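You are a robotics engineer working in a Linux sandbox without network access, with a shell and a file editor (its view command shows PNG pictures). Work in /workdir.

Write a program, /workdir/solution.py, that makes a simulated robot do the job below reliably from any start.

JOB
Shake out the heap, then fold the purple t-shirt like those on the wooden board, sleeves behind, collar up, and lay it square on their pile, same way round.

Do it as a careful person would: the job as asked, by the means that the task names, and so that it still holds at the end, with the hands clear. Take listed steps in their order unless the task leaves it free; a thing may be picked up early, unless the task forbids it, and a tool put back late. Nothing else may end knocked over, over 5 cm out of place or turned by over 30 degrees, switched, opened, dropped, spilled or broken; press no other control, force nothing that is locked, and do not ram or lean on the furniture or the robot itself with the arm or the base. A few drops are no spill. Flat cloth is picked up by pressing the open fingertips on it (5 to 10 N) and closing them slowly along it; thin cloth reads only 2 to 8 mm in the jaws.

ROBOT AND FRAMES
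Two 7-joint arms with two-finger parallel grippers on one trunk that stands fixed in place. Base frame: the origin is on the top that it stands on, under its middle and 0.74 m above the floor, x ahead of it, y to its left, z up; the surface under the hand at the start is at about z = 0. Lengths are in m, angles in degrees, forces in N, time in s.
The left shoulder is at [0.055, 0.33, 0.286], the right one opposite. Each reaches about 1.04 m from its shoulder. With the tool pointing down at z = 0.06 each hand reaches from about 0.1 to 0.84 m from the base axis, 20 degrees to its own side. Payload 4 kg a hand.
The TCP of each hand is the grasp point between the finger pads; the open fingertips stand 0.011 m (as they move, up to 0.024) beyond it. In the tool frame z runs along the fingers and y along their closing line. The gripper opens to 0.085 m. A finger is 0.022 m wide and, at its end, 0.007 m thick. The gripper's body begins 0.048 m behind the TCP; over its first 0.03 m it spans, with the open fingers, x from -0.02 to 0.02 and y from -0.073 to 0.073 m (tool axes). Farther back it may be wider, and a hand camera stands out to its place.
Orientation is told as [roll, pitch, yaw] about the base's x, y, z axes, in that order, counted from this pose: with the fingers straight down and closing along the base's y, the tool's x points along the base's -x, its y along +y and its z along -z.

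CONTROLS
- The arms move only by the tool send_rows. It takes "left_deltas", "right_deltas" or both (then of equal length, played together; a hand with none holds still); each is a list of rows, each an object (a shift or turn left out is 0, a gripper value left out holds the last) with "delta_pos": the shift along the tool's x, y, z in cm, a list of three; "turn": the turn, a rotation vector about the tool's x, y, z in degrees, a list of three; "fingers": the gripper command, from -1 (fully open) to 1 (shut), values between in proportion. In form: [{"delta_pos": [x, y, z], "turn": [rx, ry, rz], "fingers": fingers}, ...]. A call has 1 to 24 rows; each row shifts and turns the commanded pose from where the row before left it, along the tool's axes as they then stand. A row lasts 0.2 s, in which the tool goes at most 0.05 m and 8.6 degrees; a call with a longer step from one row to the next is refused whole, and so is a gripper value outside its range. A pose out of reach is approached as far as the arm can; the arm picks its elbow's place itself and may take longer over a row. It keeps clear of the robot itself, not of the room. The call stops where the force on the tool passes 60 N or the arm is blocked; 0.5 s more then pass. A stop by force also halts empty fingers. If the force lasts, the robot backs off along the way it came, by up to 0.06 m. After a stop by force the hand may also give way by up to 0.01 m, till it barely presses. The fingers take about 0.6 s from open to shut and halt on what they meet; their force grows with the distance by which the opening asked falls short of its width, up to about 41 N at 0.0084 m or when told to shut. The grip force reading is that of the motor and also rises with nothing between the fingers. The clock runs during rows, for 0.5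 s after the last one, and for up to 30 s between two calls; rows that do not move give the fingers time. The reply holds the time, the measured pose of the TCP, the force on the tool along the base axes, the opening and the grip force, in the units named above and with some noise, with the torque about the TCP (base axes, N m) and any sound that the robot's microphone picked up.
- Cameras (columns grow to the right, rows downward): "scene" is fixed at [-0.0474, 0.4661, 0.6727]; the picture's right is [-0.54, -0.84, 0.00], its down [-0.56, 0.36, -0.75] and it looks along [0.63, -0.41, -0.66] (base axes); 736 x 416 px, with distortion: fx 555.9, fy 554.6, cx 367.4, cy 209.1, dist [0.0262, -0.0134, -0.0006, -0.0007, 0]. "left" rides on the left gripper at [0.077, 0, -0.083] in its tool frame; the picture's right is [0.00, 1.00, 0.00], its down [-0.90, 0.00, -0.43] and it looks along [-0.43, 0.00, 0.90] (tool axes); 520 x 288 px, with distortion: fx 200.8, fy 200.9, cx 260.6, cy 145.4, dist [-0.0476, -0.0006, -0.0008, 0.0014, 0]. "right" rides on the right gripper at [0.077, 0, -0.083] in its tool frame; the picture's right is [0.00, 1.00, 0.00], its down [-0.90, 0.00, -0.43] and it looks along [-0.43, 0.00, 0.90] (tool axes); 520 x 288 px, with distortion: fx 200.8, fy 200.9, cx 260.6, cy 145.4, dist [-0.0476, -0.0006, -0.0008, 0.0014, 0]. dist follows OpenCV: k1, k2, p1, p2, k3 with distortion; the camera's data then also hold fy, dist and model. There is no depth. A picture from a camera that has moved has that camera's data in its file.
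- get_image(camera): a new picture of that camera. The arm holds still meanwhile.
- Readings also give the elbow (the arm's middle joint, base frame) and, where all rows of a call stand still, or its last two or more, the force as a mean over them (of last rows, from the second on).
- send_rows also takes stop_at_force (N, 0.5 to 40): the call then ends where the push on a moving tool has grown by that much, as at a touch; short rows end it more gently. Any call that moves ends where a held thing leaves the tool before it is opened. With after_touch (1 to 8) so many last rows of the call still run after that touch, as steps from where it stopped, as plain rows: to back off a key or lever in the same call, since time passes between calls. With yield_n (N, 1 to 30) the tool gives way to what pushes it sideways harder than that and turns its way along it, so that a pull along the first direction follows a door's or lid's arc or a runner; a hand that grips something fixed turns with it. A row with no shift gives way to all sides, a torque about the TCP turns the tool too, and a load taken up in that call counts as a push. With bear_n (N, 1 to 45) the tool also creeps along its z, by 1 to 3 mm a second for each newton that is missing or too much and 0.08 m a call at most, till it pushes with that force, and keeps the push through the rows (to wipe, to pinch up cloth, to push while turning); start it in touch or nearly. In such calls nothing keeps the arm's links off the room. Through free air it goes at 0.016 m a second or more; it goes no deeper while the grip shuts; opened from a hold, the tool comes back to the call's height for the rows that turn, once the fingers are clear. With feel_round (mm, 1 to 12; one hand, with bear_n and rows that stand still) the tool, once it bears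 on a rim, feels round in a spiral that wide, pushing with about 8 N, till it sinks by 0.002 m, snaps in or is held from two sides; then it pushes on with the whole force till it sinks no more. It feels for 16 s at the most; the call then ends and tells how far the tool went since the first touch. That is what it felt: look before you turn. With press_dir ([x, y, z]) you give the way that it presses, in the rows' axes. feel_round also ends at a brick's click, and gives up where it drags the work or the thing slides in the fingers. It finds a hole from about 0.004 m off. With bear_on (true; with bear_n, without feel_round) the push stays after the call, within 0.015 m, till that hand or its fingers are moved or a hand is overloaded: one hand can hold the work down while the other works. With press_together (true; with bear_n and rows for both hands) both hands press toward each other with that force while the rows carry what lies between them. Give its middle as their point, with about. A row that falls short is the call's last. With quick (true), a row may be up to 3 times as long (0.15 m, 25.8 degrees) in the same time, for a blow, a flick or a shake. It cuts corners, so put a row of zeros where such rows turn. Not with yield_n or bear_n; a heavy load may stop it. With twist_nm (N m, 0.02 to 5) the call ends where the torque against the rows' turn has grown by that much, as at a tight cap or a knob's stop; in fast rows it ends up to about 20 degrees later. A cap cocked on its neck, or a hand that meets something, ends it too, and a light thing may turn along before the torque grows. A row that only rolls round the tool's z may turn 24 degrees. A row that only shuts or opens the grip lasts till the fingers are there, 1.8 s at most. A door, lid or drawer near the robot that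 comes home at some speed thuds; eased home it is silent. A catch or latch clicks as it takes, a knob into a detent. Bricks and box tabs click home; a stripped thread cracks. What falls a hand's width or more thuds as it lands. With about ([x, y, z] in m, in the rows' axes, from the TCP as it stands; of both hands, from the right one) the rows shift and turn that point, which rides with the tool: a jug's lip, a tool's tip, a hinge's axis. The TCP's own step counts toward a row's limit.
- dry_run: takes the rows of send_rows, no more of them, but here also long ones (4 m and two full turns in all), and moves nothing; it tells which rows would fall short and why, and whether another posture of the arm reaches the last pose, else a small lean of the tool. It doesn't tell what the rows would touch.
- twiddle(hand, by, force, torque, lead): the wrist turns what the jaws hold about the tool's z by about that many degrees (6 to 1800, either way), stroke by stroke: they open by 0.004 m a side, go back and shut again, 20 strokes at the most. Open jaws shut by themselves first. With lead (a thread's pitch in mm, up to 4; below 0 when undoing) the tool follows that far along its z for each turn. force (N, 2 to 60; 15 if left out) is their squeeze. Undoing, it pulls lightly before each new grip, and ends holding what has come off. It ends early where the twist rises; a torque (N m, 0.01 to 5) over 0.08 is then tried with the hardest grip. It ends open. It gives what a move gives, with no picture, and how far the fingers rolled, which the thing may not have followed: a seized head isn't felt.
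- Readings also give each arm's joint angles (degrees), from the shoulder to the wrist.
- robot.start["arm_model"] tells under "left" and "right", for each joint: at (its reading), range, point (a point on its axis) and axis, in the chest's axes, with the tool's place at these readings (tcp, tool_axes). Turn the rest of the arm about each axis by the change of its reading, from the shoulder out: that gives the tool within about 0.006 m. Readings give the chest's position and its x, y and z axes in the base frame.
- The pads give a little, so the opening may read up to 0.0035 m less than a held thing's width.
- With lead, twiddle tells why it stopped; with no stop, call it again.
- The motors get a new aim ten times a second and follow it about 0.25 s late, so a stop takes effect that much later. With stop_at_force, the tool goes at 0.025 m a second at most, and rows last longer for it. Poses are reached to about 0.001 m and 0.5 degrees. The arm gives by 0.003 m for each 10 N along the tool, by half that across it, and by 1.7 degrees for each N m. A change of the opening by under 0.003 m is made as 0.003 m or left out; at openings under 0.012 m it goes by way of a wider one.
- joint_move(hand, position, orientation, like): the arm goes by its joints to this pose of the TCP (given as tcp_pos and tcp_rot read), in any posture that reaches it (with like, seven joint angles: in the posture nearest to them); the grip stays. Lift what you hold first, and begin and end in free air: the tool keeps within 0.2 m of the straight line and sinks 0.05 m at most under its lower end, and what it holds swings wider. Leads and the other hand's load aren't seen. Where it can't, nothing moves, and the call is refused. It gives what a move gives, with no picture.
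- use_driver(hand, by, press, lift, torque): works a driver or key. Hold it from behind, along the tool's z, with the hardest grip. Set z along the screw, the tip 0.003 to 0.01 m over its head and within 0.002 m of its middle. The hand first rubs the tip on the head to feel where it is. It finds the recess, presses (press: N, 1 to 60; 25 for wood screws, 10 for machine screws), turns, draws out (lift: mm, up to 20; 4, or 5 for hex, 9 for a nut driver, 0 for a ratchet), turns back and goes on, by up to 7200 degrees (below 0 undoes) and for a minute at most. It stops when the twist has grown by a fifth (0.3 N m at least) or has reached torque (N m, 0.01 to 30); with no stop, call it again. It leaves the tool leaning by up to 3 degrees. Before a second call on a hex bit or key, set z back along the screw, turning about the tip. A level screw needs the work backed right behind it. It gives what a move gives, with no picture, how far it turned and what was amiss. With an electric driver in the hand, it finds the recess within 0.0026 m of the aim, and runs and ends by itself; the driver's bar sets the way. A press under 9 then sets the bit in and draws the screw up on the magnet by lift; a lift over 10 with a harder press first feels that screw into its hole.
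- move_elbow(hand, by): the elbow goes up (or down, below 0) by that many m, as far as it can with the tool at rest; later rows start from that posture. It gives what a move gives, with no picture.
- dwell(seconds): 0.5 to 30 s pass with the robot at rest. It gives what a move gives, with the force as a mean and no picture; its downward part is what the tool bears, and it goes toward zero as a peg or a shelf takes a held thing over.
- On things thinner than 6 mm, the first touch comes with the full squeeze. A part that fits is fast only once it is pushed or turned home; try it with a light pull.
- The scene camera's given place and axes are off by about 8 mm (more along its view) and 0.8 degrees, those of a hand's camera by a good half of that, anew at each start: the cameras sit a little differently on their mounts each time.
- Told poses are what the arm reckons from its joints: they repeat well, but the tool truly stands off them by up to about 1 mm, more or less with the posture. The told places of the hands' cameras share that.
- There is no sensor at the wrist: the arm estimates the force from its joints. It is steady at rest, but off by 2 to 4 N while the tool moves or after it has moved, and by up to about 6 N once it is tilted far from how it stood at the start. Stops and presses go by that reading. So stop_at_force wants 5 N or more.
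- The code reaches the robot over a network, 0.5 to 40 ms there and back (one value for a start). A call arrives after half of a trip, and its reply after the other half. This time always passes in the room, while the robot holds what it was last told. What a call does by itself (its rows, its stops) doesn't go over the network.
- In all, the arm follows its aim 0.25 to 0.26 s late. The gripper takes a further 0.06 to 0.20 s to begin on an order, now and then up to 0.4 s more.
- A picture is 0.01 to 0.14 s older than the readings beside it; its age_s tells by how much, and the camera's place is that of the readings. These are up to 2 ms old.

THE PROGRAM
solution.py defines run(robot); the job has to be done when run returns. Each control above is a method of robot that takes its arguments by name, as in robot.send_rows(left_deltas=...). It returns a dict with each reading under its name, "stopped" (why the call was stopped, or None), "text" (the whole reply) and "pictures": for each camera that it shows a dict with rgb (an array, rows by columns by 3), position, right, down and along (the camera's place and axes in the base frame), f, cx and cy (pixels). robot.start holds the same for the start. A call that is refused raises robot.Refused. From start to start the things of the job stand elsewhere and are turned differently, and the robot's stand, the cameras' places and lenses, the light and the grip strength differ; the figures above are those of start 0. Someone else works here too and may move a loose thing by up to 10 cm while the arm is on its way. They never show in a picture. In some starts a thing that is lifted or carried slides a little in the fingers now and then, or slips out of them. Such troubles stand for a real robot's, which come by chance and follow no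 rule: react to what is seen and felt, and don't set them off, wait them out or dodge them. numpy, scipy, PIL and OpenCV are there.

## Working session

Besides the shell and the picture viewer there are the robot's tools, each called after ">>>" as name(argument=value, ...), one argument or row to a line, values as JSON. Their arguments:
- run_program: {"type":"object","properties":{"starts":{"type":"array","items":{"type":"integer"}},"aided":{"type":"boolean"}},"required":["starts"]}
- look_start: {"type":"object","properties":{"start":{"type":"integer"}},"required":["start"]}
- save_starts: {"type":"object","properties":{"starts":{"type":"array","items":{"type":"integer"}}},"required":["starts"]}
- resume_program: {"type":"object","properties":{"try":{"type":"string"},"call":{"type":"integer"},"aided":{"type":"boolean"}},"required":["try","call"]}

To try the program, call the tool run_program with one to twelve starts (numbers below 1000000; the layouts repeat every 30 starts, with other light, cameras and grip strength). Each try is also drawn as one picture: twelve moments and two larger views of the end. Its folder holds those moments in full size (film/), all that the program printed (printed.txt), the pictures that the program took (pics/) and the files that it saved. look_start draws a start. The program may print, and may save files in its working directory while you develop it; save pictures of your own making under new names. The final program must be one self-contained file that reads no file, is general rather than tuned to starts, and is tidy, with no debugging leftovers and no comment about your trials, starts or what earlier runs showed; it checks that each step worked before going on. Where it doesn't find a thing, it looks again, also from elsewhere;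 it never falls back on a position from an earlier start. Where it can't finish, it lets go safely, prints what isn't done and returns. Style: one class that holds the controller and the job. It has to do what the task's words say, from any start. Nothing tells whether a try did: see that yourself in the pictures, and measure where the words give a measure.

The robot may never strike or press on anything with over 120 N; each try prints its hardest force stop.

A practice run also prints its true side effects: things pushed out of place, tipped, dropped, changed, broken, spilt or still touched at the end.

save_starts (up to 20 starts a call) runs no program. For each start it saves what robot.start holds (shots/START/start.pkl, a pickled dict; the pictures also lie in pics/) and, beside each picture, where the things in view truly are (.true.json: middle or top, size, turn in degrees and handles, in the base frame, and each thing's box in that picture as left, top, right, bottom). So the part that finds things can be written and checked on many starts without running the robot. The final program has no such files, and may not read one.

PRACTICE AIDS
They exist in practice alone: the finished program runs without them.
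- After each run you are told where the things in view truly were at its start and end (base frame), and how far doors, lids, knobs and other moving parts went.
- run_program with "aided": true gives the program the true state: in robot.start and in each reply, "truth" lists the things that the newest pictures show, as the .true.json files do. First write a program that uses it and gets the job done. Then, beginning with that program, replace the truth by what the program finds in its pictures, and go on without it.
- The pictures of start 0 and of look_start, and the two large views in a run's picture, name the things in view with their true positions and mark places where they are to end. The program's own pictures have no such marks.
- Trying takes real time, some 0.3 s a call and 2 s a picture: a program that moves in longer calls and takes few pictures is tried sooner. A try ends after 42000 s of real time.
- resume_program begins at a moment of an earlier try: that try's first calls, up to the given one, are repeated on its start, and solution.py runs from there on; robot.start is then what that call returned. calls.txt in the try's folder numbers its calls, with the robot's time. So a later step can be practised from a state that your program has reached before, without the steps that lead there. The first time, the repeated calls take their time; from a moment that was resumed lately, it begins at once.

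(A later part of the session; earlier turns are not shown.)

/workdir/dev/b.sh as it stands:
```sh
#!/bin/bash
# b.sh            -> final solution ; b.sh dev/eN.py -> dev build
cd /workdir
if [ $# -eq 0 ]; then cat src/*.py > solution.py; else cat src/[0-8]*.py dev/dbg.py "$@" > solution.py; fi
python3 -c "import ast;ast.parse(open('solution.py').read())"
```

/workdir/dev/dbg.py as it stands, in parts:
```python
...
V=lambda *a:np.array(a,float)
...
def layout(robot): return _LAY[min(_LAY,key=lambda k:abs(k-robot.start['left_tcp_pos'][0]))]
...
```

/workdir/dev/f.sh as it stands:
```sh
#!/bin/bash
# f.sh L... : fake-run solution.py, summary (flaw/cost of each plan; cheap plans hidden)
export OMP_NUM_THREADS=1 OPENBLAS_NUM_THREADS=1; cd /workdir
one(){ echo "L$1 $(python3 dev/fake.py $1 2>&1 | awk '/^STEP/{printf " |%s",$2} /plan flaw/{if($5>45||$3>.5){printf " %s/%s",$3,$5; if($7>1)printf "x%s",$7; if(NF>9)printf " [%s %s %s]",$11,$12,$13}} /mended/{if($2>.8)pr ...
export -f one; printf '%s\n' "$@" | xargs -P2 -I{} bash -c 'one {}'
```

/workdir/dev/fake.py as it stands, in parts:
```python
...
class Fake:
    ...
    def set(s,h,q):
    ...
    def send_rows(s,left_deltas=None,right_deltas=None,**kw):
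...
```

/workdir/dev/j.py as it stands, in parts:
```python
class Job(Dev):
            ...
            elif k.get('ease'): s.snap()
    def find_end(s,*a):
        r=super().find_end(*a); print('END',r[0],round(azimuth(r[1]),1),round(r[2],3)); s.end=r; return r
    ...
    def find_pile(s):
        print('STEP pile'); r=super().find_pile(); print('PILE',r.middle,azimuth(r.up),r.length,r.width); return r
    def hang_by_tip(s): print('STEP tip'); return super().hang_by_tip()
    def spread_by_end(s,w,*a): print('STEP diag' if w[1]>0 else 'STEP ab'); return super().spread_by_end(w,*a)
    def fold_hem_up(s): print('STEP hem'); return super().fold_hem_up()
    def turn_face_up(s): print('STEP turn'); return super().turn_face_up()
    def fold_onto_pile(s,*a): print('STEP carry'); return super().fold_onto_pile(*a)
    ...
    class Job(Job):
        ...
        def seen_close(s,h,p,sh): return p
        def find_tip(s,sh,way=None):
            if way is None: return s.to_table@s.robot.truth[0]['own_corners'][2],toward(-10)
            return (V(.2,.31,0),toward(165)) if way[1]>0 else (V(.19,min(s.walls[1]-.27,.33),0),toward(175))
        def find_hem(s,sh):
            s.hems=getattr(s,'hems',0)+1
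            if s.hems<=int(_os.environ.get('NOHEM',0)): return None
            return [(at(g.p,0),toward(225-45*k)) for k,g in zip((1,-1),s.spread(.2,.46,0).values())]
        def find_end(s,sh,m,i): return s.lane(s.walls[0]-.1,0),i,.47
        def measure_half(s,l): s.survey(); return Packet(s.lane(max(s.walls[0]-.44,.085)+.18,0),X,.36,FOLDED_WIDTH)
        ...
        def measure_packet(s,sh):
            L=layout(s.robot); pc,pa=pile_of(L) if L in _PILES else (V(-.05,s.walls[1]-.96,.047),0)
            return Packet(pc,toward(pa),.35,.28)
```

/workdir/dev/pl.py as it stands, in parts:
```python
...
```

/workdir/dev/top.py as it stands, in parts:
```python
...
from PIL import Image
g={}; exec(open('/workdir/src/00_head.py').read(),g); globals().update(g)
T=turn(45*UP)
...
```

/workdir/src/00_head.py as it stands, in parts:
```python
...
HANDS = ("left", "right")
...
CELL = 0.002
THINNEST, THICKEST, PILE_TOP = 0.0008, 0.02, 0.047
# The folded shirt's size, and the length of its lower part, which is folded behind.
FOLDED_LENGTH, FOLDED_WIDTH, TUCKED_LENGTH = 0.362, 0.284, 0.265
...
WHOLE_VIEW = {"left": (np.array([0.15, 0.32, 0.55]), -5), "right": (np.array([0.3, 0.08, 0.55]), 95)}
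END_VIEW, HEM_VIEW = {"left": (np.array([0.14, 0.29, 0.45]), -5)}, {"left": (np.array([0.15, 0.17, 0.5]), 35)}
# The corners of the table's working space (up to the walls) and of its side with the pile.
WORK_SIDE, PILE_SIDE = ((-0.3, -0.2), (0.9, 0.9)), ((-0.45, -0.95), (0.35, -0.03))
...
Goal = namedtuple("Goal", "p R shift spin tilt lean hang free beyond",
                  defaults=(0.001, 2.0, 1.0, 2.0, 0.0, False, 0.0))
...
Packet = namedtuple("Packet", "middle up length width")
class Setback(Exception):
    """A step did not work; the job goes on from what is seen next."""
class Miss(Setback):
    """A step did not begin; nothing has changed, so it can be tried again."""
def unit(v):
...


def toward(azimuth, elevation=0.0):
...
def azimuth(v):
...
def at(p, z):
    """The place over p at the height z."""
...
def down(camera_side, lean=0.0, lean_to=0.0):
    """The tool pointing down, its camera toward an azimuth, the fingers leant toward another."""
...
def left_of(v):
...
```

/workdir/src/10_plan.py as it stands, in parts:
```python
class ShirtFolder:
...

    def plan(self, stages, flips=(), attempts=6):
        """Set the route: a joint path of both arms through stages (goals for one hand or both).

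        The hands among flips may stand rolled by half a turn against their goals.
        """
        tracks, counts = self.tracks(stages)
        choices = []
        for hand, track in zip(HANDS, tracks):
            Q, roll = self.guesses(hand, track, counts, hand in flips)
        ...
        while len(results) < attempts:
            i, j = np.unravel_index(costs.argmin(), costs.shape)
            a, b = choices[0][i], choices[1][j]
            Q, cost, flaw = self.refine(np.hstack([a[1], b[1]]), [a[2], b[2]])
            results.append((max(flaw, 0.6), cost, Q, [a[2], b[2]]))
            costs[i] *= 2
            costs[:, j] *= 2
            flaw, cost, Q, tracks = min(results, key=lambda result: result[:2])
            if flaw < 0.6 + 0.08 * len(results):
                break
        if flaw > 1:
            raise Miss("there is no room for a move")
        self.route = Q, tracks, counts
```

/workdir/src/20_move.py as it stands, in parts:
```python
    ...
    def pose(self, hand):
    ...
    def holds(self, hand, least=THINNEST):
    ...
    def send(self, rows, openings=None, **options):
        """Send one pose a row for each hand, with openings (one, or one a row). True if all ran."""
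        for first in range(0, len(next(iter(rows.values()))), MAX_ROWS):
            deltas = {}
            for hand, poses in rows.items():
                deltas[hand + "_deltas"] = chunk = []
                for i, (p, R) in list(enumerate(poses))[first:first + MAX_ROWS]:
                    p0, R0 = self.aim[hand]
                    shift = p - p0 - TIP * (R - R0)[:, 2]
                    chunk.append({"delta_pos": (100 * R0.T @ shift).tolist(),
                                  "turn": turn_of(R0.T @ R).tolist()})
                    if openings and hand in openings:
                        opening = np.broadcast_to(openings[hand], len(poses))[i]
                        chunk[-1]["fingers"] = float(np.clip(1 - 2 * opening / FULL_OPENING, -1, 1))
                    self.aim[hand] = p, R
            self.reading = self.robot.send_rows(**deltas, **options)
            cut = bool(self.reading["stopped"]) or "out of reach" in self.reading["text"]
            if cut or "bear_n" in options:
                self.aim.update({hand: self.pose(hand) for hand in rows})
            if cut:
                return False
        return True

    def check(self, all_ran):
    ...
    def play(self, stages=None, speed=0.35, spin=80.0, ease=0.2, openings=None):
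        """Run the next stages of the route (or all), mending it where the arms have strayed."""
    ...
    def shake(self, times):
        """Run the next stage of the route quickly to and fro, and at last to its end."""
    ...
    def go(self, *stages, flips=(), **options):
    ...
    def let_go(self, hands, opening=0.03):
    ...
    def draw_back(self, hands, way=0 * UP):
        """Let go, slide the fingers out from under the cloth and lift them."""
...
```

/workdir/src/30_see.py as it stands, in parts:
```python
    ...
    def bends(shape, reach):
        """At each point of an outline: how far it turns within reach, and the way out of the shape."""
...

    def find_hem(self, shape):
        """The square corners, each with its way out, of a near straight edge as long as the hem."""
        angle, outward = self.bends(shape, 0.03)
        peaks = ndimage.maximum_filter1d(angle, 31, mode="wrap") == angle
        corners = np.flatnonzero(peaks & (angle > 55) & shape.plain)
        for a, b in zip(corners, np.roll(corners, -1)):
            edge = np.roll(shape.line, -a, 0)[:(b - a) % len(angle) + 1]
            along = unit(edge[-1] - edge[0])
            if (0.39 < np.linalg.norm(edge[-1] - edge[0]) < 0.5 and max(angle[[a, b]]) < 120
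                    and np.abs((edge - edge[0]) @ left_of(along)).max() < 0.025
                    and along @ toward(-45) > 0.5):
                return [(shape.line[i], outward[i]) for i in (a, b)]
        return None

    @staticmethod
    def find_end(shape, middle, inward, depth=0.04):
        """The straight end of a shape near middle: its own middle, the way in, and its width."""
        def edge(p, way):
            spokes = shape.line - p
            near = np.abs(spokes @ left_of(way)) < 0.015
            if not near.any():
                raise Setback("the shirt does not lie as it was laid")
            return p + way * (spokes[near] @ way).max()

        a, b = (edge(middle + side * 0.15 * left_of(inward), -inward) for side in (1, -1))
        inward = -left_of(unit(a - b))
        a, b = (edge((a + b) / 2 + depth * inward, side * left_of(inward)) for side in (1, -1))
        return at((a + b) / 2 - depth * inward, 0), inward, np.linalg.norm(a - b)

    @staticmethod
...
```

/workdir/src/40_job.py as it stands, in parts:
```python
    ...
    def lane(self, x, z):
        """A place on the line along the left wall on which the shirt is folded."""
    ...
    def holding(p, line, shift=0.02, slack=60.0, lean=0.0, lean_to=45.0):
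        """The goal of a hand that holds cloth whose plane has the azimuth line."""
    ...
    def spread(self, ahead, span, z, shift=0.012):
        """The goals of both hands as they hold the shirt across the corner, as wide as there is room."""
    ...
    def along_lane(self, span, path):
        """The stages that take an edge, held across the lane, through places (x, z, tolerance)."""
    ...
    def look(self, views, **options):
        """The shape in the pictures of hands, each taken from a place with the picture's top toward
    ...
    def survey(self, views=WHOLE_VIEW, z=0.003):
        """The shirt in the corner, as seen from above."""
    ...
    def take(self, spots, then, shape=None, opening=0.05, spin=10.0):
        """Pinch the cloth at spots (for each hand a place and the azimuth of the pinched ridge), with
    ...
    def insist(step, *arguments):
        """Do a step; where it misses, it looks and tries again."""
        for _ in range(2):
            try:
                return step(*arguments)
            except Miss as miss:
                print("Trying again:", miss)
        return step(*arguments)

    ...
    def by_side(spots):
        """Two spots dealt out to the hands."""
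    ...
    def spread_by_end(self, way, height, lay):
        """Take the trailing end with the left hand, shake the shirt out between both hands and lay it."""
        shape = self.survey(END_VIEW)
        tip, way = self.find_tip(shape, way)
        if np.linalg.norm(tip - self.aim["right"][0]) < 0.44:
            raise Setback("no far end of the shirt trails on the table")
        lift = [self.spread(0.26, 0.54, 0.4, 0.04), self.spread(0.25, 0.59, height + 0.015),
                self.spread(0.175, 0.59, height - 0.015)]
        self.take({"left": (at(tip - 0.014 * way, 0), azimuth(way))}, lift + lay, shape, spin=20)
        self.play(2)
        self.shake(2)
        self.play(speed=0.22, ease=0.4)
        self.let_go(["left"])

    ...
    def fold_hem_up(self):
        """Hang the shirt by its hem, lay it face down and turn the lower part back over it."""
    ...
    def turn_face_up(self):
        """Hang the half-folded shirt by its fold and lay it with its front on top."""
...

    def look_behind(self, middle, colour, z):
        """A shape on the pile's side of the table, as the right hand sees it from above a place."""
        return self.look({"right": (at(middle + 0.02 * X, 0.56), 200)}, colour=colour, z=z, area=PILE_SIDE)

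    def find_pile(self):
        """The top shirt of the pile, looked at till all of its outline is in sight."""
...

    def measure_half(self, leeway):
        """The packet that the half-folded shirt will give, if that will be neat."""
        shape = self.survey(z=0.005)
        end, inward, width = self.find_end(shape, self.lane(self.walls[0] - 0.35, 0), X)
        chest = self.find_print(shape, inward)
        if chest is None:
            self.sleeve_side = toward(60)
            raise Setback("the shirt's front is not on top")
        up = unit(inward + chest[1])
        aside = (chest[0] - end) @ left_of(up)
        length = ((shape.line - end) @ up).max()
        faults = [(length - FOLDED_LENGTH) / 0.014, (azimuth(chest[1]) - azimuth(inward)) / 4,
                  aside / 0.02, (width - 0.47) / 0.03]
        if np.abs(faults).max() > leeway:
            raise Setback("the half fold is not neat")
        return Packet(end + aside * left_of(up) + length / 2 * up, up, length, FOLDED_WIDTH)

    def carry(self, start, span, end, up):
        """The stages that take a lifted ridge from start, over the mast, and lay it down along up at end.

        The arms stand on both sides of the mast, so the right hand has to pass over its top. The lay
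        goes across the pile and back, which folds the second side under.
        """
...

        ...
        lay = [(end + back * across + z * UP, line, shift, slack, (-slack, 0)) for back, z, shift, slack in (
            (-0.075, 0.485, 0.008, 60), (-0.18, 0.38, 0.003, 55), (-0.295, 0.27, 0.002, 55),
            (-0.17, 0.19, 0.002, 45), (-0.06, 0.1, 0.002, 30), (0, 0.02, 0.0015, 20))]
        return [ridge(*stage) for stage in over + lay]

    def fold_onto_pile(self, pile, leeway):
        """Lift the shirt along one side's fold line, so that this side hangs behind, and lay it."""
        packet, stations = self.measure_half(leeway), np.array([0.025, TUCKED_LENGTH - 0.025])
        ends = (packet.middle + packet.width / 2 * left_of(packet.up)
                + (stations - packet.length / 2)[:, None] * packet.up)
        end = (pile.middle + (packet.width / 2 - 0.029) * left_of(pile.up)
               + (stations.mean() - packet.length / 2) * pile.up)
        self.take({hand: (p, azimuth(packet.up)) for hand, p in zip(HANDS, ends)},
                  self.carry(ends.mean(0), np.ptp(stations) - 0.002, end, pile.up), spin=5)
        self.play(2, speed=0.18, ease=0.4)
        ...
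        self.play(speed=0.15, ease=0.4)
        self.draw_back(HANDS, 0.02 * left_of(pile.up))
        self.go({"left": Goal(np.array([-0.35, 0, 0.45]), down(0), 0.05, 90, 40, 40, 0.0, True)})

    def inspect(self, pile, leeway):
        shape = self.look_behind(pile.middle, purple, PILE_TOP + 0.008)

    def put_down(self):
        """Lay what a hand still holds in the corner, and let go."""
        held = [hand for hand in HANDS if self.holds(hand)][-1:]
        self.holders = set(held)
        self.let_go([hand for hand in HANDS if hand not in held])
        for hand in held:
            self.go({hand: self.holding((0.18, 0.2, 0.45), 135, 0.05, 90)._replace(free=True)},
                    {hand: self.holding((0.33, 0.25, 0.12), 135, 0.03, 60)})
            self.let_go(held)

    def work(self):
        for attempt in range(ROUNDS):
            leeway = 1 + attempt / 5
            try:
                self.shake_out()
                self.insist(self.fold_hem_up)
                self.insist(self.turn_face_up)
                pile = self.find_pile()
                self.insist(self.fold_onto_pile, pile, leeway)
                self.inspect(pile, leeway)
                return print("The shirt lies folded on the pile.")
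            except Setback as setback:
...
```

View /workdir/pics/m.png

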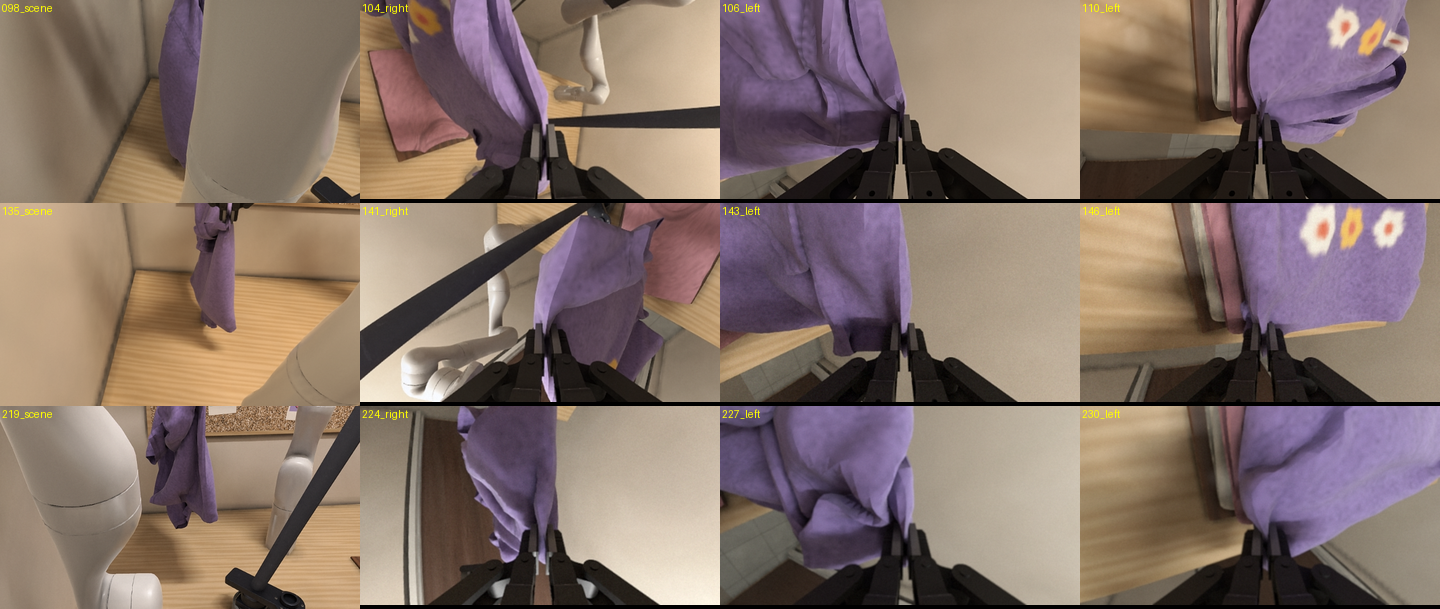

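```bash
cd /workdir && cp -r src old/src_ctx8a
python3 - <<'EOF'
import re
def sub(f,a,b,n=1):
    s=open(f).read(); assert a in s,(f,a); open(f,'w').write(s.replace(a,b,n))
def cut(f,start,end,new):
    s=open(f).read(); i=s.index(start); j=s.index(end,i) if end else len(s); open(f,'w').write(s[:i]+new+s[j:])
H,M,S,J='src/00_head.py','src/20_move.py','src/30_see.py','src/40_job.py'
cut(H,"# The folded shirt's size","ROUNDS",'''# The folded shirt's size; the open shirt's length, and how far below the collar its print is.
FOLDED_LENGTH, FOLDED_WIDTH, SHIRT_LENGTH, PRINT_DEPTH = 0.361, 0.284, 0.65, 0.247
''')
cut(S,"    def find_hem","    def find_tip",'''    def find_hem(self, shape):
        """The corners, each with its way out, of a near straight edge toward the robot that is as
        long as the hem; or None."""
        angle, outward = self.bends(shape, 0.04)
        a, b = ((shape.line @ toward(way) + angle / 4000).argmax() for way in (183, 272))
        edge = np.roll(shape.line, -a, 0)[:(b - a) % len(angle) + 1] - shape.line[a]
        if (0.39 < np.linalg.norm(edge[-1]) < 0.51 and np.abs(edge @ left_of(unit(edge[-1]))).max() < 0.06
                and all(40 < angle[i] < 130 and shape.plain[i] for i in (a, b))):
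            return [(shape.line[i], outward[i]) for i in (a, b)]
        return None

    @staticmethod
    def edge(shape, p, way):
        """Where a line from p leaves a shape for good."""
        spokes = shape.line - p
        near = np.abs(spokes @ left_of(way)) < 0.012
        if not near.any():
            raise Setback("the shirt does not lie as it was laid")
        return p + way * (spokes[near] @ way).max()

    @staticmethod
    def find_print(shape, up):
        """The middle of the print across the shirt's chest and its way up (near to up), or None."""
        if len(shape.marks) * CELL ** 2 < 0.0025:
            return None
        across = np.linalg.eigh(np.cov(shape.marks.T))[1][:, -1]
        return at(shape.marks.mean(0), 0), left_of(across) * np.sign(left_of(across) @ up)

''')
sub(M,'''            self.reading = self.robot.send_rows(**deltas, **options)
            cut = bool(self.reading["stopped"]) or "out of reach" in self.reading["text"]
            if cut or "bear_n" in options:
                self.aim.update({hand: self.pose(hand) for hand in rows})
            if cut:
                return False
''','''            try:
                self.reading = self.robot.send_rows(**deltas, **options)
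            except self.robot.Refused as refusal:
                self.reading = {**self.reading, "stopped": str(refusal)}
            if self.reading["stopped"] or "out of reach" in self.reading["text"]:
                self.aim.update({hand: self.pose(hand) for hand in rows})
                return False
''')
sub(J,'''            raise Setback("no far end of the shirt trails on the table")''','''            raise Miss("no far end of the shirt trails on the table")''')
cut(J,"        for _ in range(2):\n            self.insist(self.hang_by_tip)","    def look_behind",'''        for _ in range(3):
            self.insist(self.hang_by_tip)
            self.insist(self.spread_by_end, toward(155), 0.64, by_corner)
            try:
                self.insist(self.spread_by_end, toward(190), 0.66, by_sleeves)
            except Miss as miss:
                print("Shaking again:", miss)
                continue
            shape = self.survey(HEM_VIEW)
            if self.find_hem(shape):
                self.let_go(["right"])
                self.sleeve_side = toward(-20)
                if self.find_print(shape, X):
                    self.sleeve_side = toward(110)
                    raise Setback("the shirt lies the wrong way round")
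                return
        raise Setback("the hem does not lie open")

    # ---------------------------------------------------------------- folding

    def lay_by_hem(self):
        """Hang the shirt by its hem and lay it face up, its ends tucked so that it fits on the table."""
        shape, wall = self.survey(HEM_VIEW), self.walls[0]
        corners = self.find_hem(shape)
        if corners is None:
            raise Miss("the hem does not lie open")
        spots = self.by_side([(at(p - 0.02 * way, 0), azimuth(way) + 90) for p, way in corners])
        span = np.clip(np.linalg.norm(spots["left"][0] - spots["right"][0]), 0.425, 0.44)
        lay = self.along_lane(span, [
            (0.23, 0.745, 0.015), (0.16, 0.715, 0.015), (wall - 0.2, 0.7, 0.015), (wall - 0.14, 0.63, 0.01),
            (wall - 0.04, 0.53, 0.005), (wall - 0.04, 0.475, 0.003), (wall - 0.12, 0.435, 0.003),
            (wall - 0.27, 0.3, 0.003), (0.085, wall - 0.085 > 0.43 and 0.1 or 0.15, 0.004), (0.085, 0.06, 0.004)])
        self.take(spots, [self.spread(0.26, 0.9 * span, 0.4, 0.04)] + lay, shape, spin=20)
        self.sleeve_side = None
        self.play(2)
        self.shake(2)
        self.play(4, speed=0.17, ease=0.4)
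        self.play(speed=0.2, ease=0.4)
        self.draw_back(HANDS)

    def fold_in_half(self):
        """Lift the shirt along a line below its print, so that the lower part hangs behind, and lay it."""
        wall = self.walls[0]
        shape = self.survey({"left": (self.lane(wall - 0.2, 0.38), 0)}, 0.004)
        chest = self.find_print(shape, X)
        if chest is None:
            raise Setback("the shirt's front is not on top")
        up = unit(X + chest[1])
        middle = chest[0] - (FOLDED_LENGTH - PRINT_DEPTH) * up
        ends = [self.edge(shape, middle, way) - 0.028 * way for way in (left_of(up), -left_of(up))]
        span, end = np.linalg.norm(ends[0] - ends[1]), max(wall - 0.43, 0.085)
        if not 0.34 < span < 0.47:
            raise Setback("the shirt does not lie flat")
        self.take(self.by_side([(p, azimuth(up) + 90) for p in ends]), self.along_lane(span + 0.004, [
            (wall - 0.23, 0.2, 0.01), (wall - 0.24, 0.43, 0.008), (wall - 0.19, 0.45, 0.008),
            (wall - 0.04, 0.41, 0.005), (wall - 0.04, 0.35, 0.003), (wall - 0.075, 0.315, 0.003),
            (wall - 0.085, 0.265, 0.003), (end + 0.06, 0.06, 0.003), (end, 0.02, 0.003)]), shape, 0.05, 5)
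        self.sleeve_side = toward(-60)
        self.play(2)
        self.shake(2)
        self.play(speed=0.17, ease=0.4)
        self.draw_back(HANDS, -0.015 * X)

''')
sub(J,"(0.085, wall - 0.085 > 0.43 and 0.1 or 0.15, 0.004)","(0.085, 0.645 - wall, 0.004)")
cut(J,"    def measure_half","    def carry",'''    def measure_half(self, leeway):
        """The packet that the half-folded shirt will give, if that will be neat."""
        shape = self.survey({"left": (self.lane(self.walls[0] / 2, 0.53), 0)}, 0.005)
        chest = self.find_print(shape, X)
        if chest is None:
            raise Setback("the shirt's front is not on top")
        a, b = (self.edge(shape, chest[0] + side * FOLDED_WIDTH / 2 * Y, -X) for side in (1, -1))
        inward = -left_of(unit(a - b))
        up, end = unit(inward + chest[1]), (a + b) / 2
        length = ((shape.line - end) @ up).max()
        left, right = (np.linalg.norm(self.edge(shape, end + 0.04 * up, side * left_of(up)) - end - 0.04 * up)
                       for side in (1, -1))
        faults = [(length - FOLDED_LENGTH) / 0.014, (azimuth(chest[1]) - azimuth(inward)) / 4,
                  (left - right) / 0.04, (left + right - 0.47) / 0.035]
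        self.note(faults, skew=azimuth(chest[1]) - azimuth(inward), aside=(right - left) / 2, L=length, W=left + right,
                  print=(chest[0] - end) @ up, bow=((a + b) / 2 - self.edge(shape, chest[0], -X)) @ up)
        if np.abs(faults).max() > leeway:
            raise Setback("the half fold is not neat")
        end = chest[0] - ((chest[0] - end) @ up) * up
        return Packet(end + length / 2 * up, up, length, FOLDED_WIDTH)

''')
sub(J,'''            (-0.075, 0.485, 0.008, 60), (-0.18, 0.38, 0.003, 55), (-0.295, 0.27, 0.002, 55),
            (-0.17, 0.19, 0.002, 45), (-0.06, 0.1, 0.002, 30), (0, 0.02, 0.0015, 20))]''','''            (-0.065, 0.475, 0.008, 60), (-0.17, 0.37, 0.003, 55), (-0.284, 0.259, 0.002, 55),
            (-0.165, 0.185, 0.002, 45), (-0.06, 0.1, 0.002, 30), (0, 0.02, 0.0015, 20))]''')
sub(J,'''        packet, stations = self.measure_half(leeway), np.array([0.025, TUCKED_LENGTH - 0.025])
''','''        packet = self.measure_half(leeway)
        stations = np.array([0.028, SHIRT_LENGTH - packet.length - 0.042])
''')
sub(J,"(packet.width / 2 - 0.029)","(packet.width / 2 - 0.04)")
sub(J,"end, pile.up), spin=5)","end, pile.up), None, 0.075, 5)")
sub(J,"0.02 * left_of(pile.up))","0.03 * left_of(pile.up))")
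cut(J,"    def put_down","    def work",'''    def put_down(self):
        """Let go; what a hand still holds is first drawn into the corner, so that its lowest end trails."""
        held = [hand for hand in HANDS if self.holds(hand)][-1:]
        self.holders = set(held)
        self.let_go([hand for hand in HANDS if hand not in held])
        for hand in held:
            self.go({hand: self.holding((0.08, 0.3, 0.65), 105, 0.04, 90, 60, 100)._replace(free=True)},
                    {hand: self.holding((0.2, 0.25, 0.42), 105, 0.03, 90)},
                    {hand: self.holding((0.4, 0.15, 0.12), 105, 0.03, 60)}, speed=0.22)
            self.sleeve_side = toward(165)
            self.draw_back(held)

''')
sub(J,"self.insist(self.fold_hem_up)\n                self.insist(self.turn_face_up)","self.insist(self.lay_by_hem)\n                self.insist(self.fold_in_half)")
D='dev/j.py'
cut(D,"    def find_end(s,*a):","    def find_pile",'''    def note(s,faults,**k): print('HALF',*['%s %.3f'%i for i in k.items()],'fault %.2f'%np.abs(faults).max())
    def find_print(s,sh,up):
        r=super().find_print(sh,up)
        if r: print('PRINT',r[0],round(azimuth(r[1]),1),'area %.4f'%(len(sh.marks)*CELL**2),np.sqrt(np.abs(np.linalg.eigvalsh(np.cov(sh.marks.T))))[1:].round(4))
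        return r
''')
sub(D,"def fold_hem_up(s): print('STEP hem'); return super().fold_hem_up()","def lay_by_hem(s): print('STEP hem'); return super().lay_by_hem()")
sub(D,"def turn_face_up(s): print('STEP turn'); return super().turn_face_up()","def fold_in_half(s): print('STEP turn'); return super().fold_in_half()")
cut(D,"        def find_end(s,sh,m,i)","        def inspect",'''        def find_print(s,sh,up): return None if s.aim['right'][0][2]>.08 and s.aim['right'][0][0]>.3 and not getattr(s,'laid',0) else (s.lane(s.walls[0]-.13,0),X)
        def lay_by_hem(s): super().lay_by_hem(); s.laid=1
        def edge(s,sh,p,w): return p+.235*w
        def measure_half(s,l): s.survey({"left": (s.lane(s.walls[0] / 2, 0.53), 0)}); return Packet(s.lane(max(s.walls[0]-.43,.085)+.15,0),X,.36,FOLDED_WIDTH)
''')
EOF
cat dev/e15.py; dev/b.sh dev/j.py dev/e15.py && dev/f.sh 0 1 2 5 8 10 14 13 16 6
```

```text
ROUNDS=1
def exp(robot):
    c=Job(robot); f=c.measure_half; c.measure_half=lambda l:f(2.5); c.work()
L1  |tip |diag 0.40/53 |ab 0.16/63 |hem 0.92/360x4 [13/62 Rlim3:5.4 RR4:-2.9] m0.87 |turn 0.19/68 |pile |carry 0.41/479x2 |look
L0  |tip |diag 0.41/59 |ab 0.15/66 |hem 0.64/265x2 |turn 0.19/75 |pile |carry 0.52/589x3 |look
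L2  |tip |diag 0.41/69 |ab 0.20/65 |hem 0.66/289 |turn 0.46/173 |pile |carry 0.60/576x2 |look
L5  |tip |diag 0.39/58 |ab 0.18/47 |hem 0.42/237x5 |turn 0.20/73 |pile |carry 0.58/1857x6 |look
L8  |tip |diag 0.36/52 |ab 0.18/80 0.31/47 |hem 0.75/347x4 |turn 0.50/136 |pile |carry 0.39/491x3 |look
L10  |tip |diag 0.44/57 |ab 0.16/52 |hem 0.56/269x2 |turn 0.27/140 |pile |carry 0.92/789x4 [61/85 Rp0:-3.2 Lp0:-2.1] m6.22 Starting over: the arms have strayed from their way |down
L13  |tip |diag 0.42/79 |ab 0.19/70 |hem 0.66/268 |turn 0.47/191 |pile |carry 0.73/722x6 |look
L14  |tip |diag 0.42/57 |ab 0.18/59 |hem 0.64/306 |turn 0.35/151 |pile |carry 1.46/730x6 [1/85 Rpost14:6.0 Rnat0:-1.5] Trying again: there is no room for a move |carry 1.33/780x6 [2/85 Rpost14:5.5 Rnat0:-1.3] Trying again: there is no room for a move |carry 0.75/751x3 |look
L16  |tip |diag 0.36/52 |ab 0.21/73 |hem 0.74/321x2 |turn 0.51/190x2 |pile 0.53/45 |carry 0.71/696x2 |look
L6  |tip |diag 0.40/53 |ab 0.16/62 |hem 0.77/371x5 [61/62 Rlim3:3.5 Rpost6:3.1] |turn 0.20/76 |pile |carry 0.41/509x2 |look
```

```bash
cd /workdir && C=6 K="x=(-.15,.46),y=(-.15,.5),res=.0028" python3 dev/see.py $(python3 dev/pl.py 021 0 1 2 3 4 5 6 9 10 13 14 15 -p ab:left:2 ab:left:5)
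```

```text
(no output)
```

View /workdir/pics/t.png

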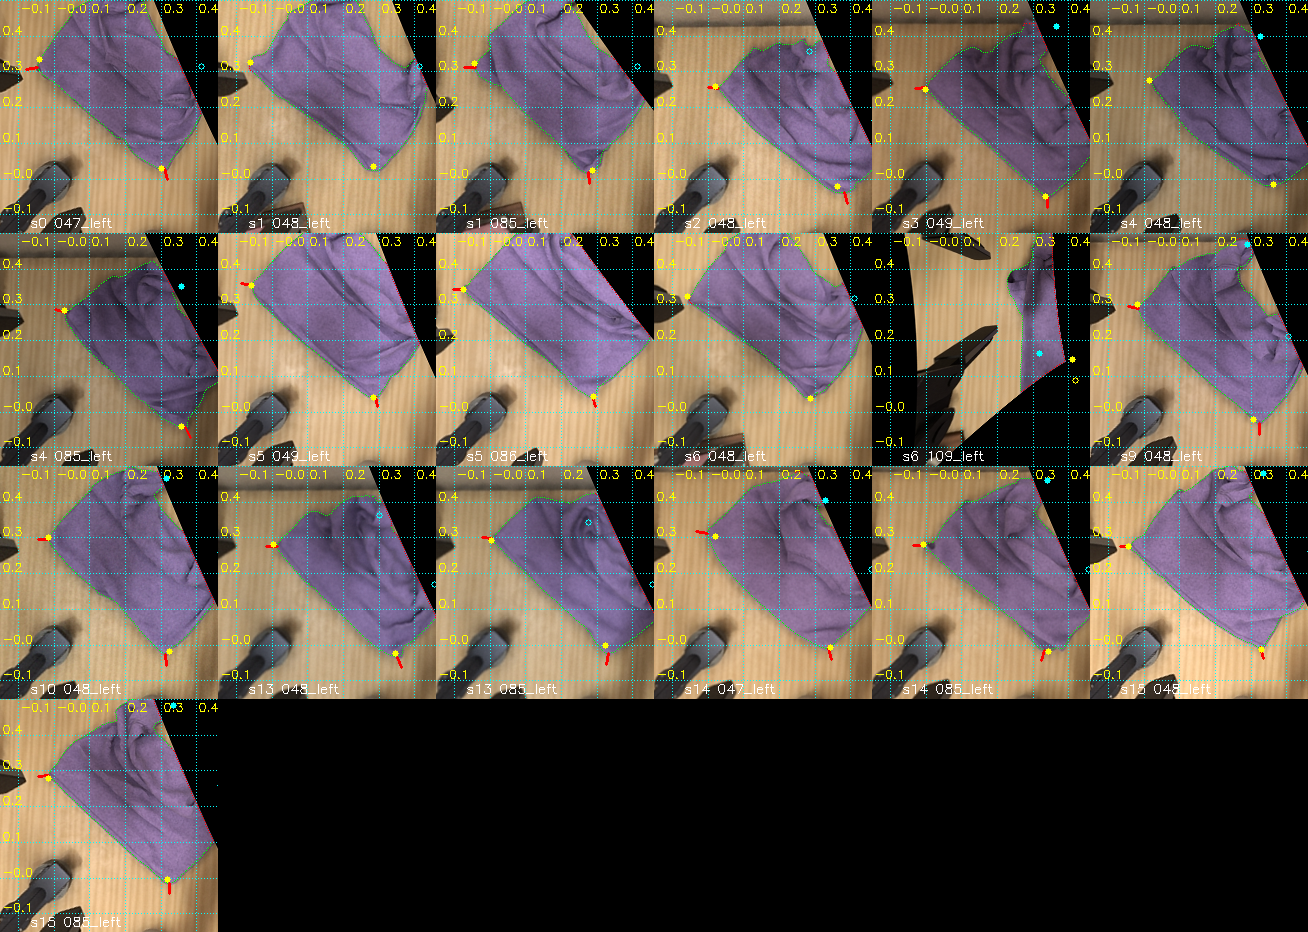

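```bash
cd /workdir && cat > dev/ed.py <<'EOF'
def sub(f,a,b,n=1):
    s=open(f).read(); assert a in s,(f,a); open(f,'w').write(s.replace(a,b,n))
def cut(f,start,end,new):
    s=open(f).read(); i=s.index(start); j=s.index(end,i) if end else len(s); open(f,'w').write(s[:i]+new+s[j:])
H,P,M,S,J,D='src/00_head.py','src/10_plan.py','src/20_move.py','src/30_see.py','src/40_job.py','dev/j.py'
EOF
cat dev/fake.py | head -60; python3 - <<'EOF'
exec(open('dev/ed.py').read())
sub(H,'{"left": (np.array([0.15, 0.17, 0.5]), 35)}','{"left": (np.array([0.13, 0.15, 0.5]), 43)}')
sub(S,"max() < 0.06\n                and all(40 <","max() < 0.065\n                and all(35 <")
sub(J,"(0.085, 0.645 - wall, 0.004), (0.085, 0.06, 0.004)","(0.1, 0.655 - wall, 0.01), (0.1, 0.07, 0.01)")
sub(J,'''    def fold_onto_pile(self, pile, leeway):''','''    def fold_onto_pile(self, leeway):''')
sub(J,'''        packet = self.measure_half(leeway)
''','''        packet, pile = self.measure_half(leeway), self.find_pile()
        self.go({"right": Goal(np.array([0.33, 0.08, 0.4]), down(90), 0.03, 30, 20, 20, 0.0, True)})
''')
sub(J,'''down(0), 0.05, 90, 40, 40, 0.0, True)})
''','''down(0), 0.05, 90, 40, 40, 0.0, True)})
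        return pile
''')
sub(J,'''                pile = self.find_pile()
                self.insist(self.fold_onto_pile, pile, leeway)
                self.inspect(pile, leeway)
''','''                self.inspect(self.insist(self.fold_onto_pile, leeway), leeway)
''')
sub(P,"flips=(), attempts=6","flips=(), attempts=8")
sub(P,"if flaw < 0.6 + 0.08 * len(results):","if flaw < 0.6 + 0.04 * len(results):")
sub(D,"print('STEP pile'); r=","r=")
sub(D,"V(-.05,s.walls[1]-.96,.047),0)","V(-.05,s.walls[1]-.96,.047),(L*7)%35-15)")
EOF
dev/b.sh dev/j.py dev/e15.py && time dev/f.sh 0 1 2 3 4 5 6 7 8 9 10 11 12 13 14 15 16 17 18 19
```

```text
# kinematics-only stand-in to check motion plans
import sys,pickle; sys.path.insert(0,'/workdir/dev')
from lib import *
class Fake:
    class Refused(Exception): pass
    def __init__(s,i=0,q=None):
        s.start=pickle.load(open(f'/workdir/shots/{i}/start.pkl','rb')); s.L=dict(s.start); s.arm={h:Arm(h) for h in HANDS}
        s.start['truth']=json.load(open(f'/workdir/shots/{i}/pics/000_left.true.json'))['things']
        if q:
            for h in q: s.set(h,np.array(q[h],float))
            s.start.update(s.L)
        s.cmd={h:(np.array(s.L[h+'_tcp_pos']),Rm(*s.L[h+'_tcp_rot'])) for h in HANDS}
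    def set(s,h,q):
        t,R,_,_=s.arm[h].fk(q); s.L[h+'_tcp_pos']=list(t); s.L[h+'_tcp_rot']=list(rpy(R)); s.L[h+'_joint angles']=list(q)
    def send_rows(s,left_deltas=None,right_deltas=None,**kw):
        s.L=dict(s.L); s.L['text']=''
        for h,rows in (('left',left_deltas),('right',right_deltas)):
            if not rows: continue
            p,R=s.cmd[h]; q=s.L[h+'_joint angles']
            for r in rows:
                k=3 if kw.get('quick') else 1
                assert np.linalg.norm(r['delta_pos'])<=5*k and np.linalg.norm(r['turn'])<=8.6*k,r
                p=p+R@np.array(r['delta_pos'])/100; R=R@Rot.from_rotvec(np.radians(r['turn'])).as_matrix()
                q,ok=s.arm[h].ik(p,R,q)
                if not ok: s.L['text']='out of reach'; p,R=s.arm[h].fk(q)[:2]; break
            s.cmd[h]=(p,R); s.set(h,q)
        s.L['time_s']=round(s.L['time_s']+.5+.2*len(left_deltas or right_deltas),1)
        return s.L
    def joint_move(s,hand,position,orientation,like=None):
        q,ok=s.arm[hand].ik(np.array(position),Rm(*orientation),like,200)
        s.L=dict(s.L); s.set(hand,q); s.cmd[hand]=s.arm[hand].fk(q)[:2]; return s.L
    def move_elbow(s,**k): return s.L
    def dwell(s,seconds): return s.L
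    def get_image(s,camera): return s.start
if __name__=='__main__':
    import os; os.environ['FAKE']='1'
    g={}; exec(open('/workdir/solution.py').read(),g); g['run'](Fake(int(sys.argv[1]),eval(sys.argv[2]) if len(sys.argv)>2 else None))
L0  |tip |diag 0.41/59 |ab 0.19/69 |hem 0.71/300x4 |turn 0.20/72 |carry 0.57/623 |look
L1  |tip |diag 0.40/53 |ab 0.16/63 |hem 0.91/351x8 [61/62 Rp2:2.8 Rlim3:1.8] m0.91 |turn 0.21/88 |carry 0.55/523 |look
L2  |tip |diag 0.41/69 |ab 0.20/65 |hem 0.67/257x2 |turn 0.46/174 |carry 0.48/562 |look
L3  |tip |diag 0.42/61 |ab 0.19/60 |hem 0.66/258x2 |turn 0.47/202 |carry 0.59/581 |look
L5  |tip |diag 0.39/56 |ab 0.25/57 |hem 0.71/306x5 |turn 0.20/74 |carry 0.67/625x3 |look
L4  |tip |diag 0.37/78 |ab 0.16/65 |hem 0.61/259 |turn 0.46/171 |carry 0.66/81x2 1.02/1605x8 [11/84 arms14:6.4 arms15:3.8] Trying again: there is no room for a move |carry 0.58/486 |look
L7  |tip |diag 0.41/59 |ab 0.16/64 |hem 0.74/306x4 |turn 0.20/69 |carry 0.63/710 |look
L6  |tip |diag 0.40/53 |ab 0.16/62 |hem 0.80/347x6 [61/62 Rp2:2.8 Rpost6:1.6] |turn 0.20/93 |carry 0.47/495 |look
L8  |tip |diag 0.47/80 |ab 0.18/69 |hem 0.63/321x2 |turn 0.42/142 |carry 0.41/644 |look
L9  |tip |diag 0.36/53 |ab 0.22/74 |hem 0.75/297x4 |turn 0.58/199x2 |carry 0.52/34 0.31/574 |look
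L10  |tip |diag 0.44/57 |ab 0.16/52 |hem 0.62/272 |turn 0.37/95 |carry 0.48/614 |look
L11  |tip |diag 0.41/94 |ab 0.20/64 |hem 0.71/325x4 |turn 0.20/74 |carry 0.57/688x3 |look
L12  |tip |diag 0.41/55 |ab 0.16/65 |hem 0.95/382x8 [13/61 Rlim3:5.6 Llim6:3.1] m0.90 m0.88 |turn 0.19/76 |carry 0.51/554 |look
L13  |tip |diag 0.42/79 |ab 0.19/70 |hem 0.67/255x2 |turn 0.46/179 |carry 0.64/75x2 0.99/1592x8 [11/84 arms14:6.3 arms15:4.7] m1.07 m1.15 0.34/68 |look
L14  |tip |diag 0.43/56 |ab 0.19/59 |hem 0.55/282x2 |turn 0.42/128 |carry 0.46/589 |look
L15  |tip |diag 0.43/59 |ab 0.14/48 |hem 0.68/299x3 |turn 0.35/92 |carry 0.47/628 |look
L16  |tip |diag 0.36/52 |ab 0.21/73 |hem 0.72/289x4 |turn 0.56/132 |carry 0.33/588x2 |look
L17  |tip |diag 0.50/85 |ab 0.24/71 |hem 0.70/301x3 |turn 0.39/185 |carry 0.46/61x5 0.45/52x2 0.61/850 0.26/53 |look
L18  |tip |diag 0.42/62 |ab 0.17/68 |hem 0.72/303x4 |turn 0.19/72 |carry 0.62/675x2 |look
L19  |tip |diag 0.36/52 |ab 0.20/73 |hem 0.72/275x4 |turn 0.56/135 |carry 0.38/583x2 |look
real	3m14.315s
user	6m9.866s
sys	0m5.103s
```

```bash
cd /workdir && cat > dev/e17.py <<'EOF'
def exp(robot):
    import os
    out=[]
    for top,z in ((200,.56),(235,.52),(265,.5),(285,.5)):
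        c=Job(type(robot)(layout(robot))); rec=[]; pl=c.plan
        def plan(*a,**k):
            try: pl(*a,**k)
            finally: b=min(c.tried,key=lambda r:(max(r[0],.6),r[1])); rec.append('%.2f/%.0f'%b[:2])
        c.go({'left':Goal(V(.1,.45,.1),down(90),.02,20,10,10,0.,True),'right':Goal(V(.1,.03,.1),down(90),.02,20,10,10,0.,True)})
        c.plan=plan
        c.look_behind=lambda m,col,zz:c.look({"right": (at(m + 0.02 * X, z), top)}, colour=col, z=zz, area=PILE_SIDE)
        try: p=c.fold_onto_pile(1); c.inspect(p,1)
        except Setback as e: rec.append(str(e)[:12])
        out.append('%d: '%top+' '.join(rec))
    _sys.stderr.write('L%d '%layout(robot)+'\n    '.join(out)+'\n')
EOF
dev/b.sh dev/j.py dev/e17.py; export OMP_NUM_THREADS=1 OPENBLAS_NUM_THREADS=1; printf '%s\n' 1 0 4 13 14 17 10 2 | xargs -P2 -I{} bash -c 'python3 dev/fake.py {} >/dev/null'
```

```text
L1 200: 0.10/5 0.29/8 0.15/5 0.50/447 0.28/29 0.16/14
    235: 0.10/5 0.05/6 0.16/5 0.42/460 0.28/30 0.16/18
    265: 0.10/5 0.11/7 0.15/6 0.41/462 0.28/31 0.75/32
    285: 0.10/5 0.51/34 0.32/12 0.46/454 0.28/29 0.53/29
L0 200: 0.12/12 0.10/16 0.16/7 0.36/578 0.28/45 0.07/12
    235: 0.12/12 0.16/11 0.16/7 0.35/604 0.28/39 0.06/11
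    265: 0.12/12 0.07/9 0.15/7 0.43/568 0.28/39 0.22/20
    285: 0.12/12 0.64/40 0.25/14 0.34/580 0.28/38 0.12/13
L14 200: 0.04/5 0.14/9 0.22/7 0.38/551 0.30/30 0.14/10
    235: 0.04/5 0.12/9 0.20/7 0.36/566 0.16/31 0.11/10
    265: 0.04/5 0.06/8 0.20/7 0.50/551 0.15/29 0.27/39
    285: 0.04/5 0.10/9 0.25/9 0.65/581 0.31/41 0.48/55
L17 200: 0.06/10 0.12/14 0.18/10 0.37/631 0.17/38 0.07/14
    235: 0.06/10 0.43/13 0.20/9 0.51/599 0.19/31 0.15/11
    265: 0.06/10 0.17/10 0.24/10 0.57/590 0.18/32 0.28/38
    285: 0.06/10 0.10/11 0.28/11 0.48/941 0.13/50 0.12/38
L10 200: 0.03/7 0.11/8 0.22/7 0.44/605 0.27/30 0.07/10
    235: 0.03/7 0.08/7 0.19/6 0.42/515 0.17/31 0.06/9
    265: 0.03/7 0.07/8 0.21/7 0.68/631 0.31/43 0.21/20
    285: 0.03/7 0.75/39 0.31/15 0.47/638 0.27/31 0.11/10
```

```bash
cd /workdir && sed -i 's/V(.1,.45,.1)/c.lane(.1,.1)+.2*Y/; s/V(.1,.03,.1)/c.lane(.1,.1)-.2*Y/; s/(265,.5),(285,.5)/(250,.5),(265,.5)/' dev/e17.py && dev/b.sh dev/j.py dev/e17.py; export OMP_NUM_THREADS=1 OPENBLAS_NUM_THREADS=1; printf '%s\n' 4 13 3 2 | xargs -P2 -I{} bash -c 'python3 dev/fake.py {} >/dev/null'
```

```text
L4 200: 0.04/6 0.21/9 0.21/7 0.28/539 0.33/36 0.17/12
    235: 0.04/6 0.14/7 0.20/7 0.44/644 0.22/29 0.15/12
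    250: 0.04/6 0.08/7 0.21/7 0.49/593 0.32/44 0.23/14
    265: 0.04/6 0.48/35 0.32/19 0.32/544 0.33/35 0.21/13
L13 200: 0.04/6 0.21/9 0.20/7 0.29/563 0.35/51 0.17/15
    235: 0.04/6 0.15/8 0.19/7 0.40/661 0.35/50 0.15/15
    250: 0.04/6 0.12/8 0.20/7 0.42/571 0.31/43 0.28/16
    265: 0.04/6 0.41/33 0.68/71 2.75/1103 there is no 
L3 200: 0.04/8 0.23/11 0.22/8 0.53/614 0.16/35 0.15/13
    235: 0.04/8 0.14/8 0.21/8 0.48/695 0.17/34 0.15/13
    250: 0.04/8 0.10/8 0.21/8 0.49/696 0.17/34 0.26/14
    265: 0.04/8 0.07/8 0.25/10 0.38/655 0.31/47 0.26/16
L2 200: 0.04/6 0.21/9 0.20/7 0.43/535 0.19/32 0.11/11
    235: 0.04/6 0.14/8 0.19/7 0.41/638 0.26/32 0.13/10
    250: 0.04/6 0.09/8 0.20/7 0.53/586 0.30/40 0.14/11
    265: 0.04/6 0.41/33 0.68/72 2.69/1176 there is no 
```

```bash
cd /workdir && python3 - <<'EOF'
exec(open('dev/ed.py').read())
sub(J,"(at(middle + 0.02 * X, 0.56), 200)","(at(middle + 0.02 * toward(50), 0.56), 230)")
sub(D,"s.spread(.2,.46,0)","s.spread(.14+.2*(.685-s.walls[1]),.46,0)")
EOF
dev/b.sh dev/j.py dev/e15.py && time dev/f.sh 0 1 2 3 4 5 6 8 9 10 13 14 15 17; sed -n '/def fold_onto_pile/,$p' src/40_job.py
```

```text
L0  |tip |diag 0.41/59 |ab 0.19/69 |hem 0.79/319x5 [61/62 Rp2:2.8 RR2:-1.4] |turn 0.20/72 |carry 0.56/546 |look
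L1  |tip |diag 0.40/53 |ab 0.16/63 |hem 0.77/276x5 [13/62 LR2:-2.7 LR0:1.9] |turn 0.19/71 |carry 0.51/535 |look
L3  |tip |diag 0.42/61 |ab 0.19/60 |hem 0.66/267x3 |turn 0.62/277 |carry 0.62/618 |look
L2  |tip |diag 0.41/69 |ab 0.20/65 |hem 0.70/240x3 |turn 0.46/188x3 |carry 0.30/625x3 |look
L5  |tip |diag 0.39/56 |ab 0.25/57 |hem 0.72/315x5 |turn 0.19/71 |carry 0.70/615x3 |look
L4  |tip |diag 0.37/78 |ab 0.16/65 |hem 0.65/263x2 |turn 0.46/178 |carry 0.67/73x2 0.95/1536x8 [11/84 arms14:6.1 arms15:4.3] m0.99 m1.07 0.33/73 |look
L8  |tip |diag 0.47/80 |ab 0.18/69 |hem 0.63/321x2 |turn 0.42/142 |carry 0.40/590 |look
L6  |tip |diag 0.40/53 |ab 0.16/62 |hem 0.78/288x5 [13/62 LR2:-2.7 LR0:2.0] |turn 0.19/70 |carry 0.42/499 |look
L9  |tip |diag 0.36/53 |ab 0.22/74 |hem 0.74/287x4 |turn 0.43/185x2 |carry 0.57/700 |look
L10  |tip |diag 0.44/57 |ab 0.16/52 |hem 0.60/235x3 |turn 0.40/106 |carry 0.46/615 |look
L13  |tip |diag 0.42/79 |ab 0.19/70 |hem 0.70/271x3 |turn 0.61/198x2 |carry 0.53/55 0.37/798x2 |look
L14  |tip |diag 0.43/56 |ab 0.19/59 |hem 0.55/225x2 |turn 0.41/126 |carry 0.48/608 |look
L15  |tip |diag 0.43/59 |ab 0.14/48 |hem 0.56/268x4 |turn 0.37/105 |carry 0.44/661 |look
L17  |tip |diag 0.50/85 |ab 0.24/71 |hem 0.73/258x4 |turn 0.39/189 |carry 0.23/58x2 0.15/48x3 0.43/914x2 0.27/56 |look
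    def fold_onto_pile(self, leeway):
        """Lift the shirt along one side's fold line, so that this side hangs behind, and lay it."""
        packet, pile = self.measure_half(leeway), self.find_pile()
        self.go({"right": Goal(np.array([0.33, 0.08, 0.4]), down(90), 0.03, 30, 20, 20, 0.0, True)})
        stations = np.array([0.028, SHIRT_LENGTH - packet.length - 0.042])
        ends = (packet.middle + packet.width / 2 * left_of(packet.up)
                + (stations - packet.length / 2)[:, None] * packet.up)
        end = (pile.middle + (packet.width / 2 - 0.04) * left_of(pile.up)
               + (stations.mean() - packet.length / 2) * pile.up)
        self.take({hand: (p, azimuth(packet.up)) for hand, p in zip(HANDS, ends)},
                  self.carry(ends.mean(0), np.ptp(stations) - 0.002, end, pile.up), None, 0.075, 5)
        self.play(2, speed=0.18, ease=0.4)
        self.play(8, speed=0.18, spin=40, ease=0.6)
        self.play(3, speed=0.15, ease=0.4)
        self.play(speed=0.15, ease=0.4)
        self.draw_back(HANDS, 0.03 * left_of(pile.up))
        self.go({"left": Goal(np.array([-0.35, 0, 0.45]), down(0), 0.05, 90, 40, 40, 0.0, True)})
        return pile

    def inspect(self, pile, leeway):
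        shape = self.look_behind(pile.middle, purple, PILE_TOP + 0.008)

    def put_down(self):
        """Let go; what a hand still holds is first drawn into the corner, so that its lowest end trails."""
        held = [hand for hand in HANDS if self.holds(hand)][-1:]
        self.holders = set(held)
        self.let_go([hand for hand in HANDS if hand not in held])
        for hand in held:
            self.go({hand: self.holding((0.08, 0.3, 0.65), 105, 0.04, 90, 60, 100)._replace(free=True)},
                    {hand: self.holding((0.2, 0.25, 0.42), 105, 0.03, 90)},
                    {hand: self.holding((0.4, 0.15, 0.12), 105, 0.03, 60)}, speed=0.22)
            self.sleeve_side = toward(165)
            self.draw_back(held)

    def work(self):
        for attempt in range(ROUNDS):
            leeway = 1 + attempt / 5
            try:
                self.shake_out()
                self.insist(self.lay_by_hem)
                self.insist(self.fold_in_half)
                self.inspect(self.insist(self.fold_onto_pile, leeway), leeway)
                return print("The shirt lies folded on the pile.")
            except Setback as setback:
                print("Starting over:", setback)
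                self.put_down()
        print("Not done: the shirt does not lie neatly folded on the pile.")
real	2m21.596s
user	4m35.178s
sys	0m3.676s
```

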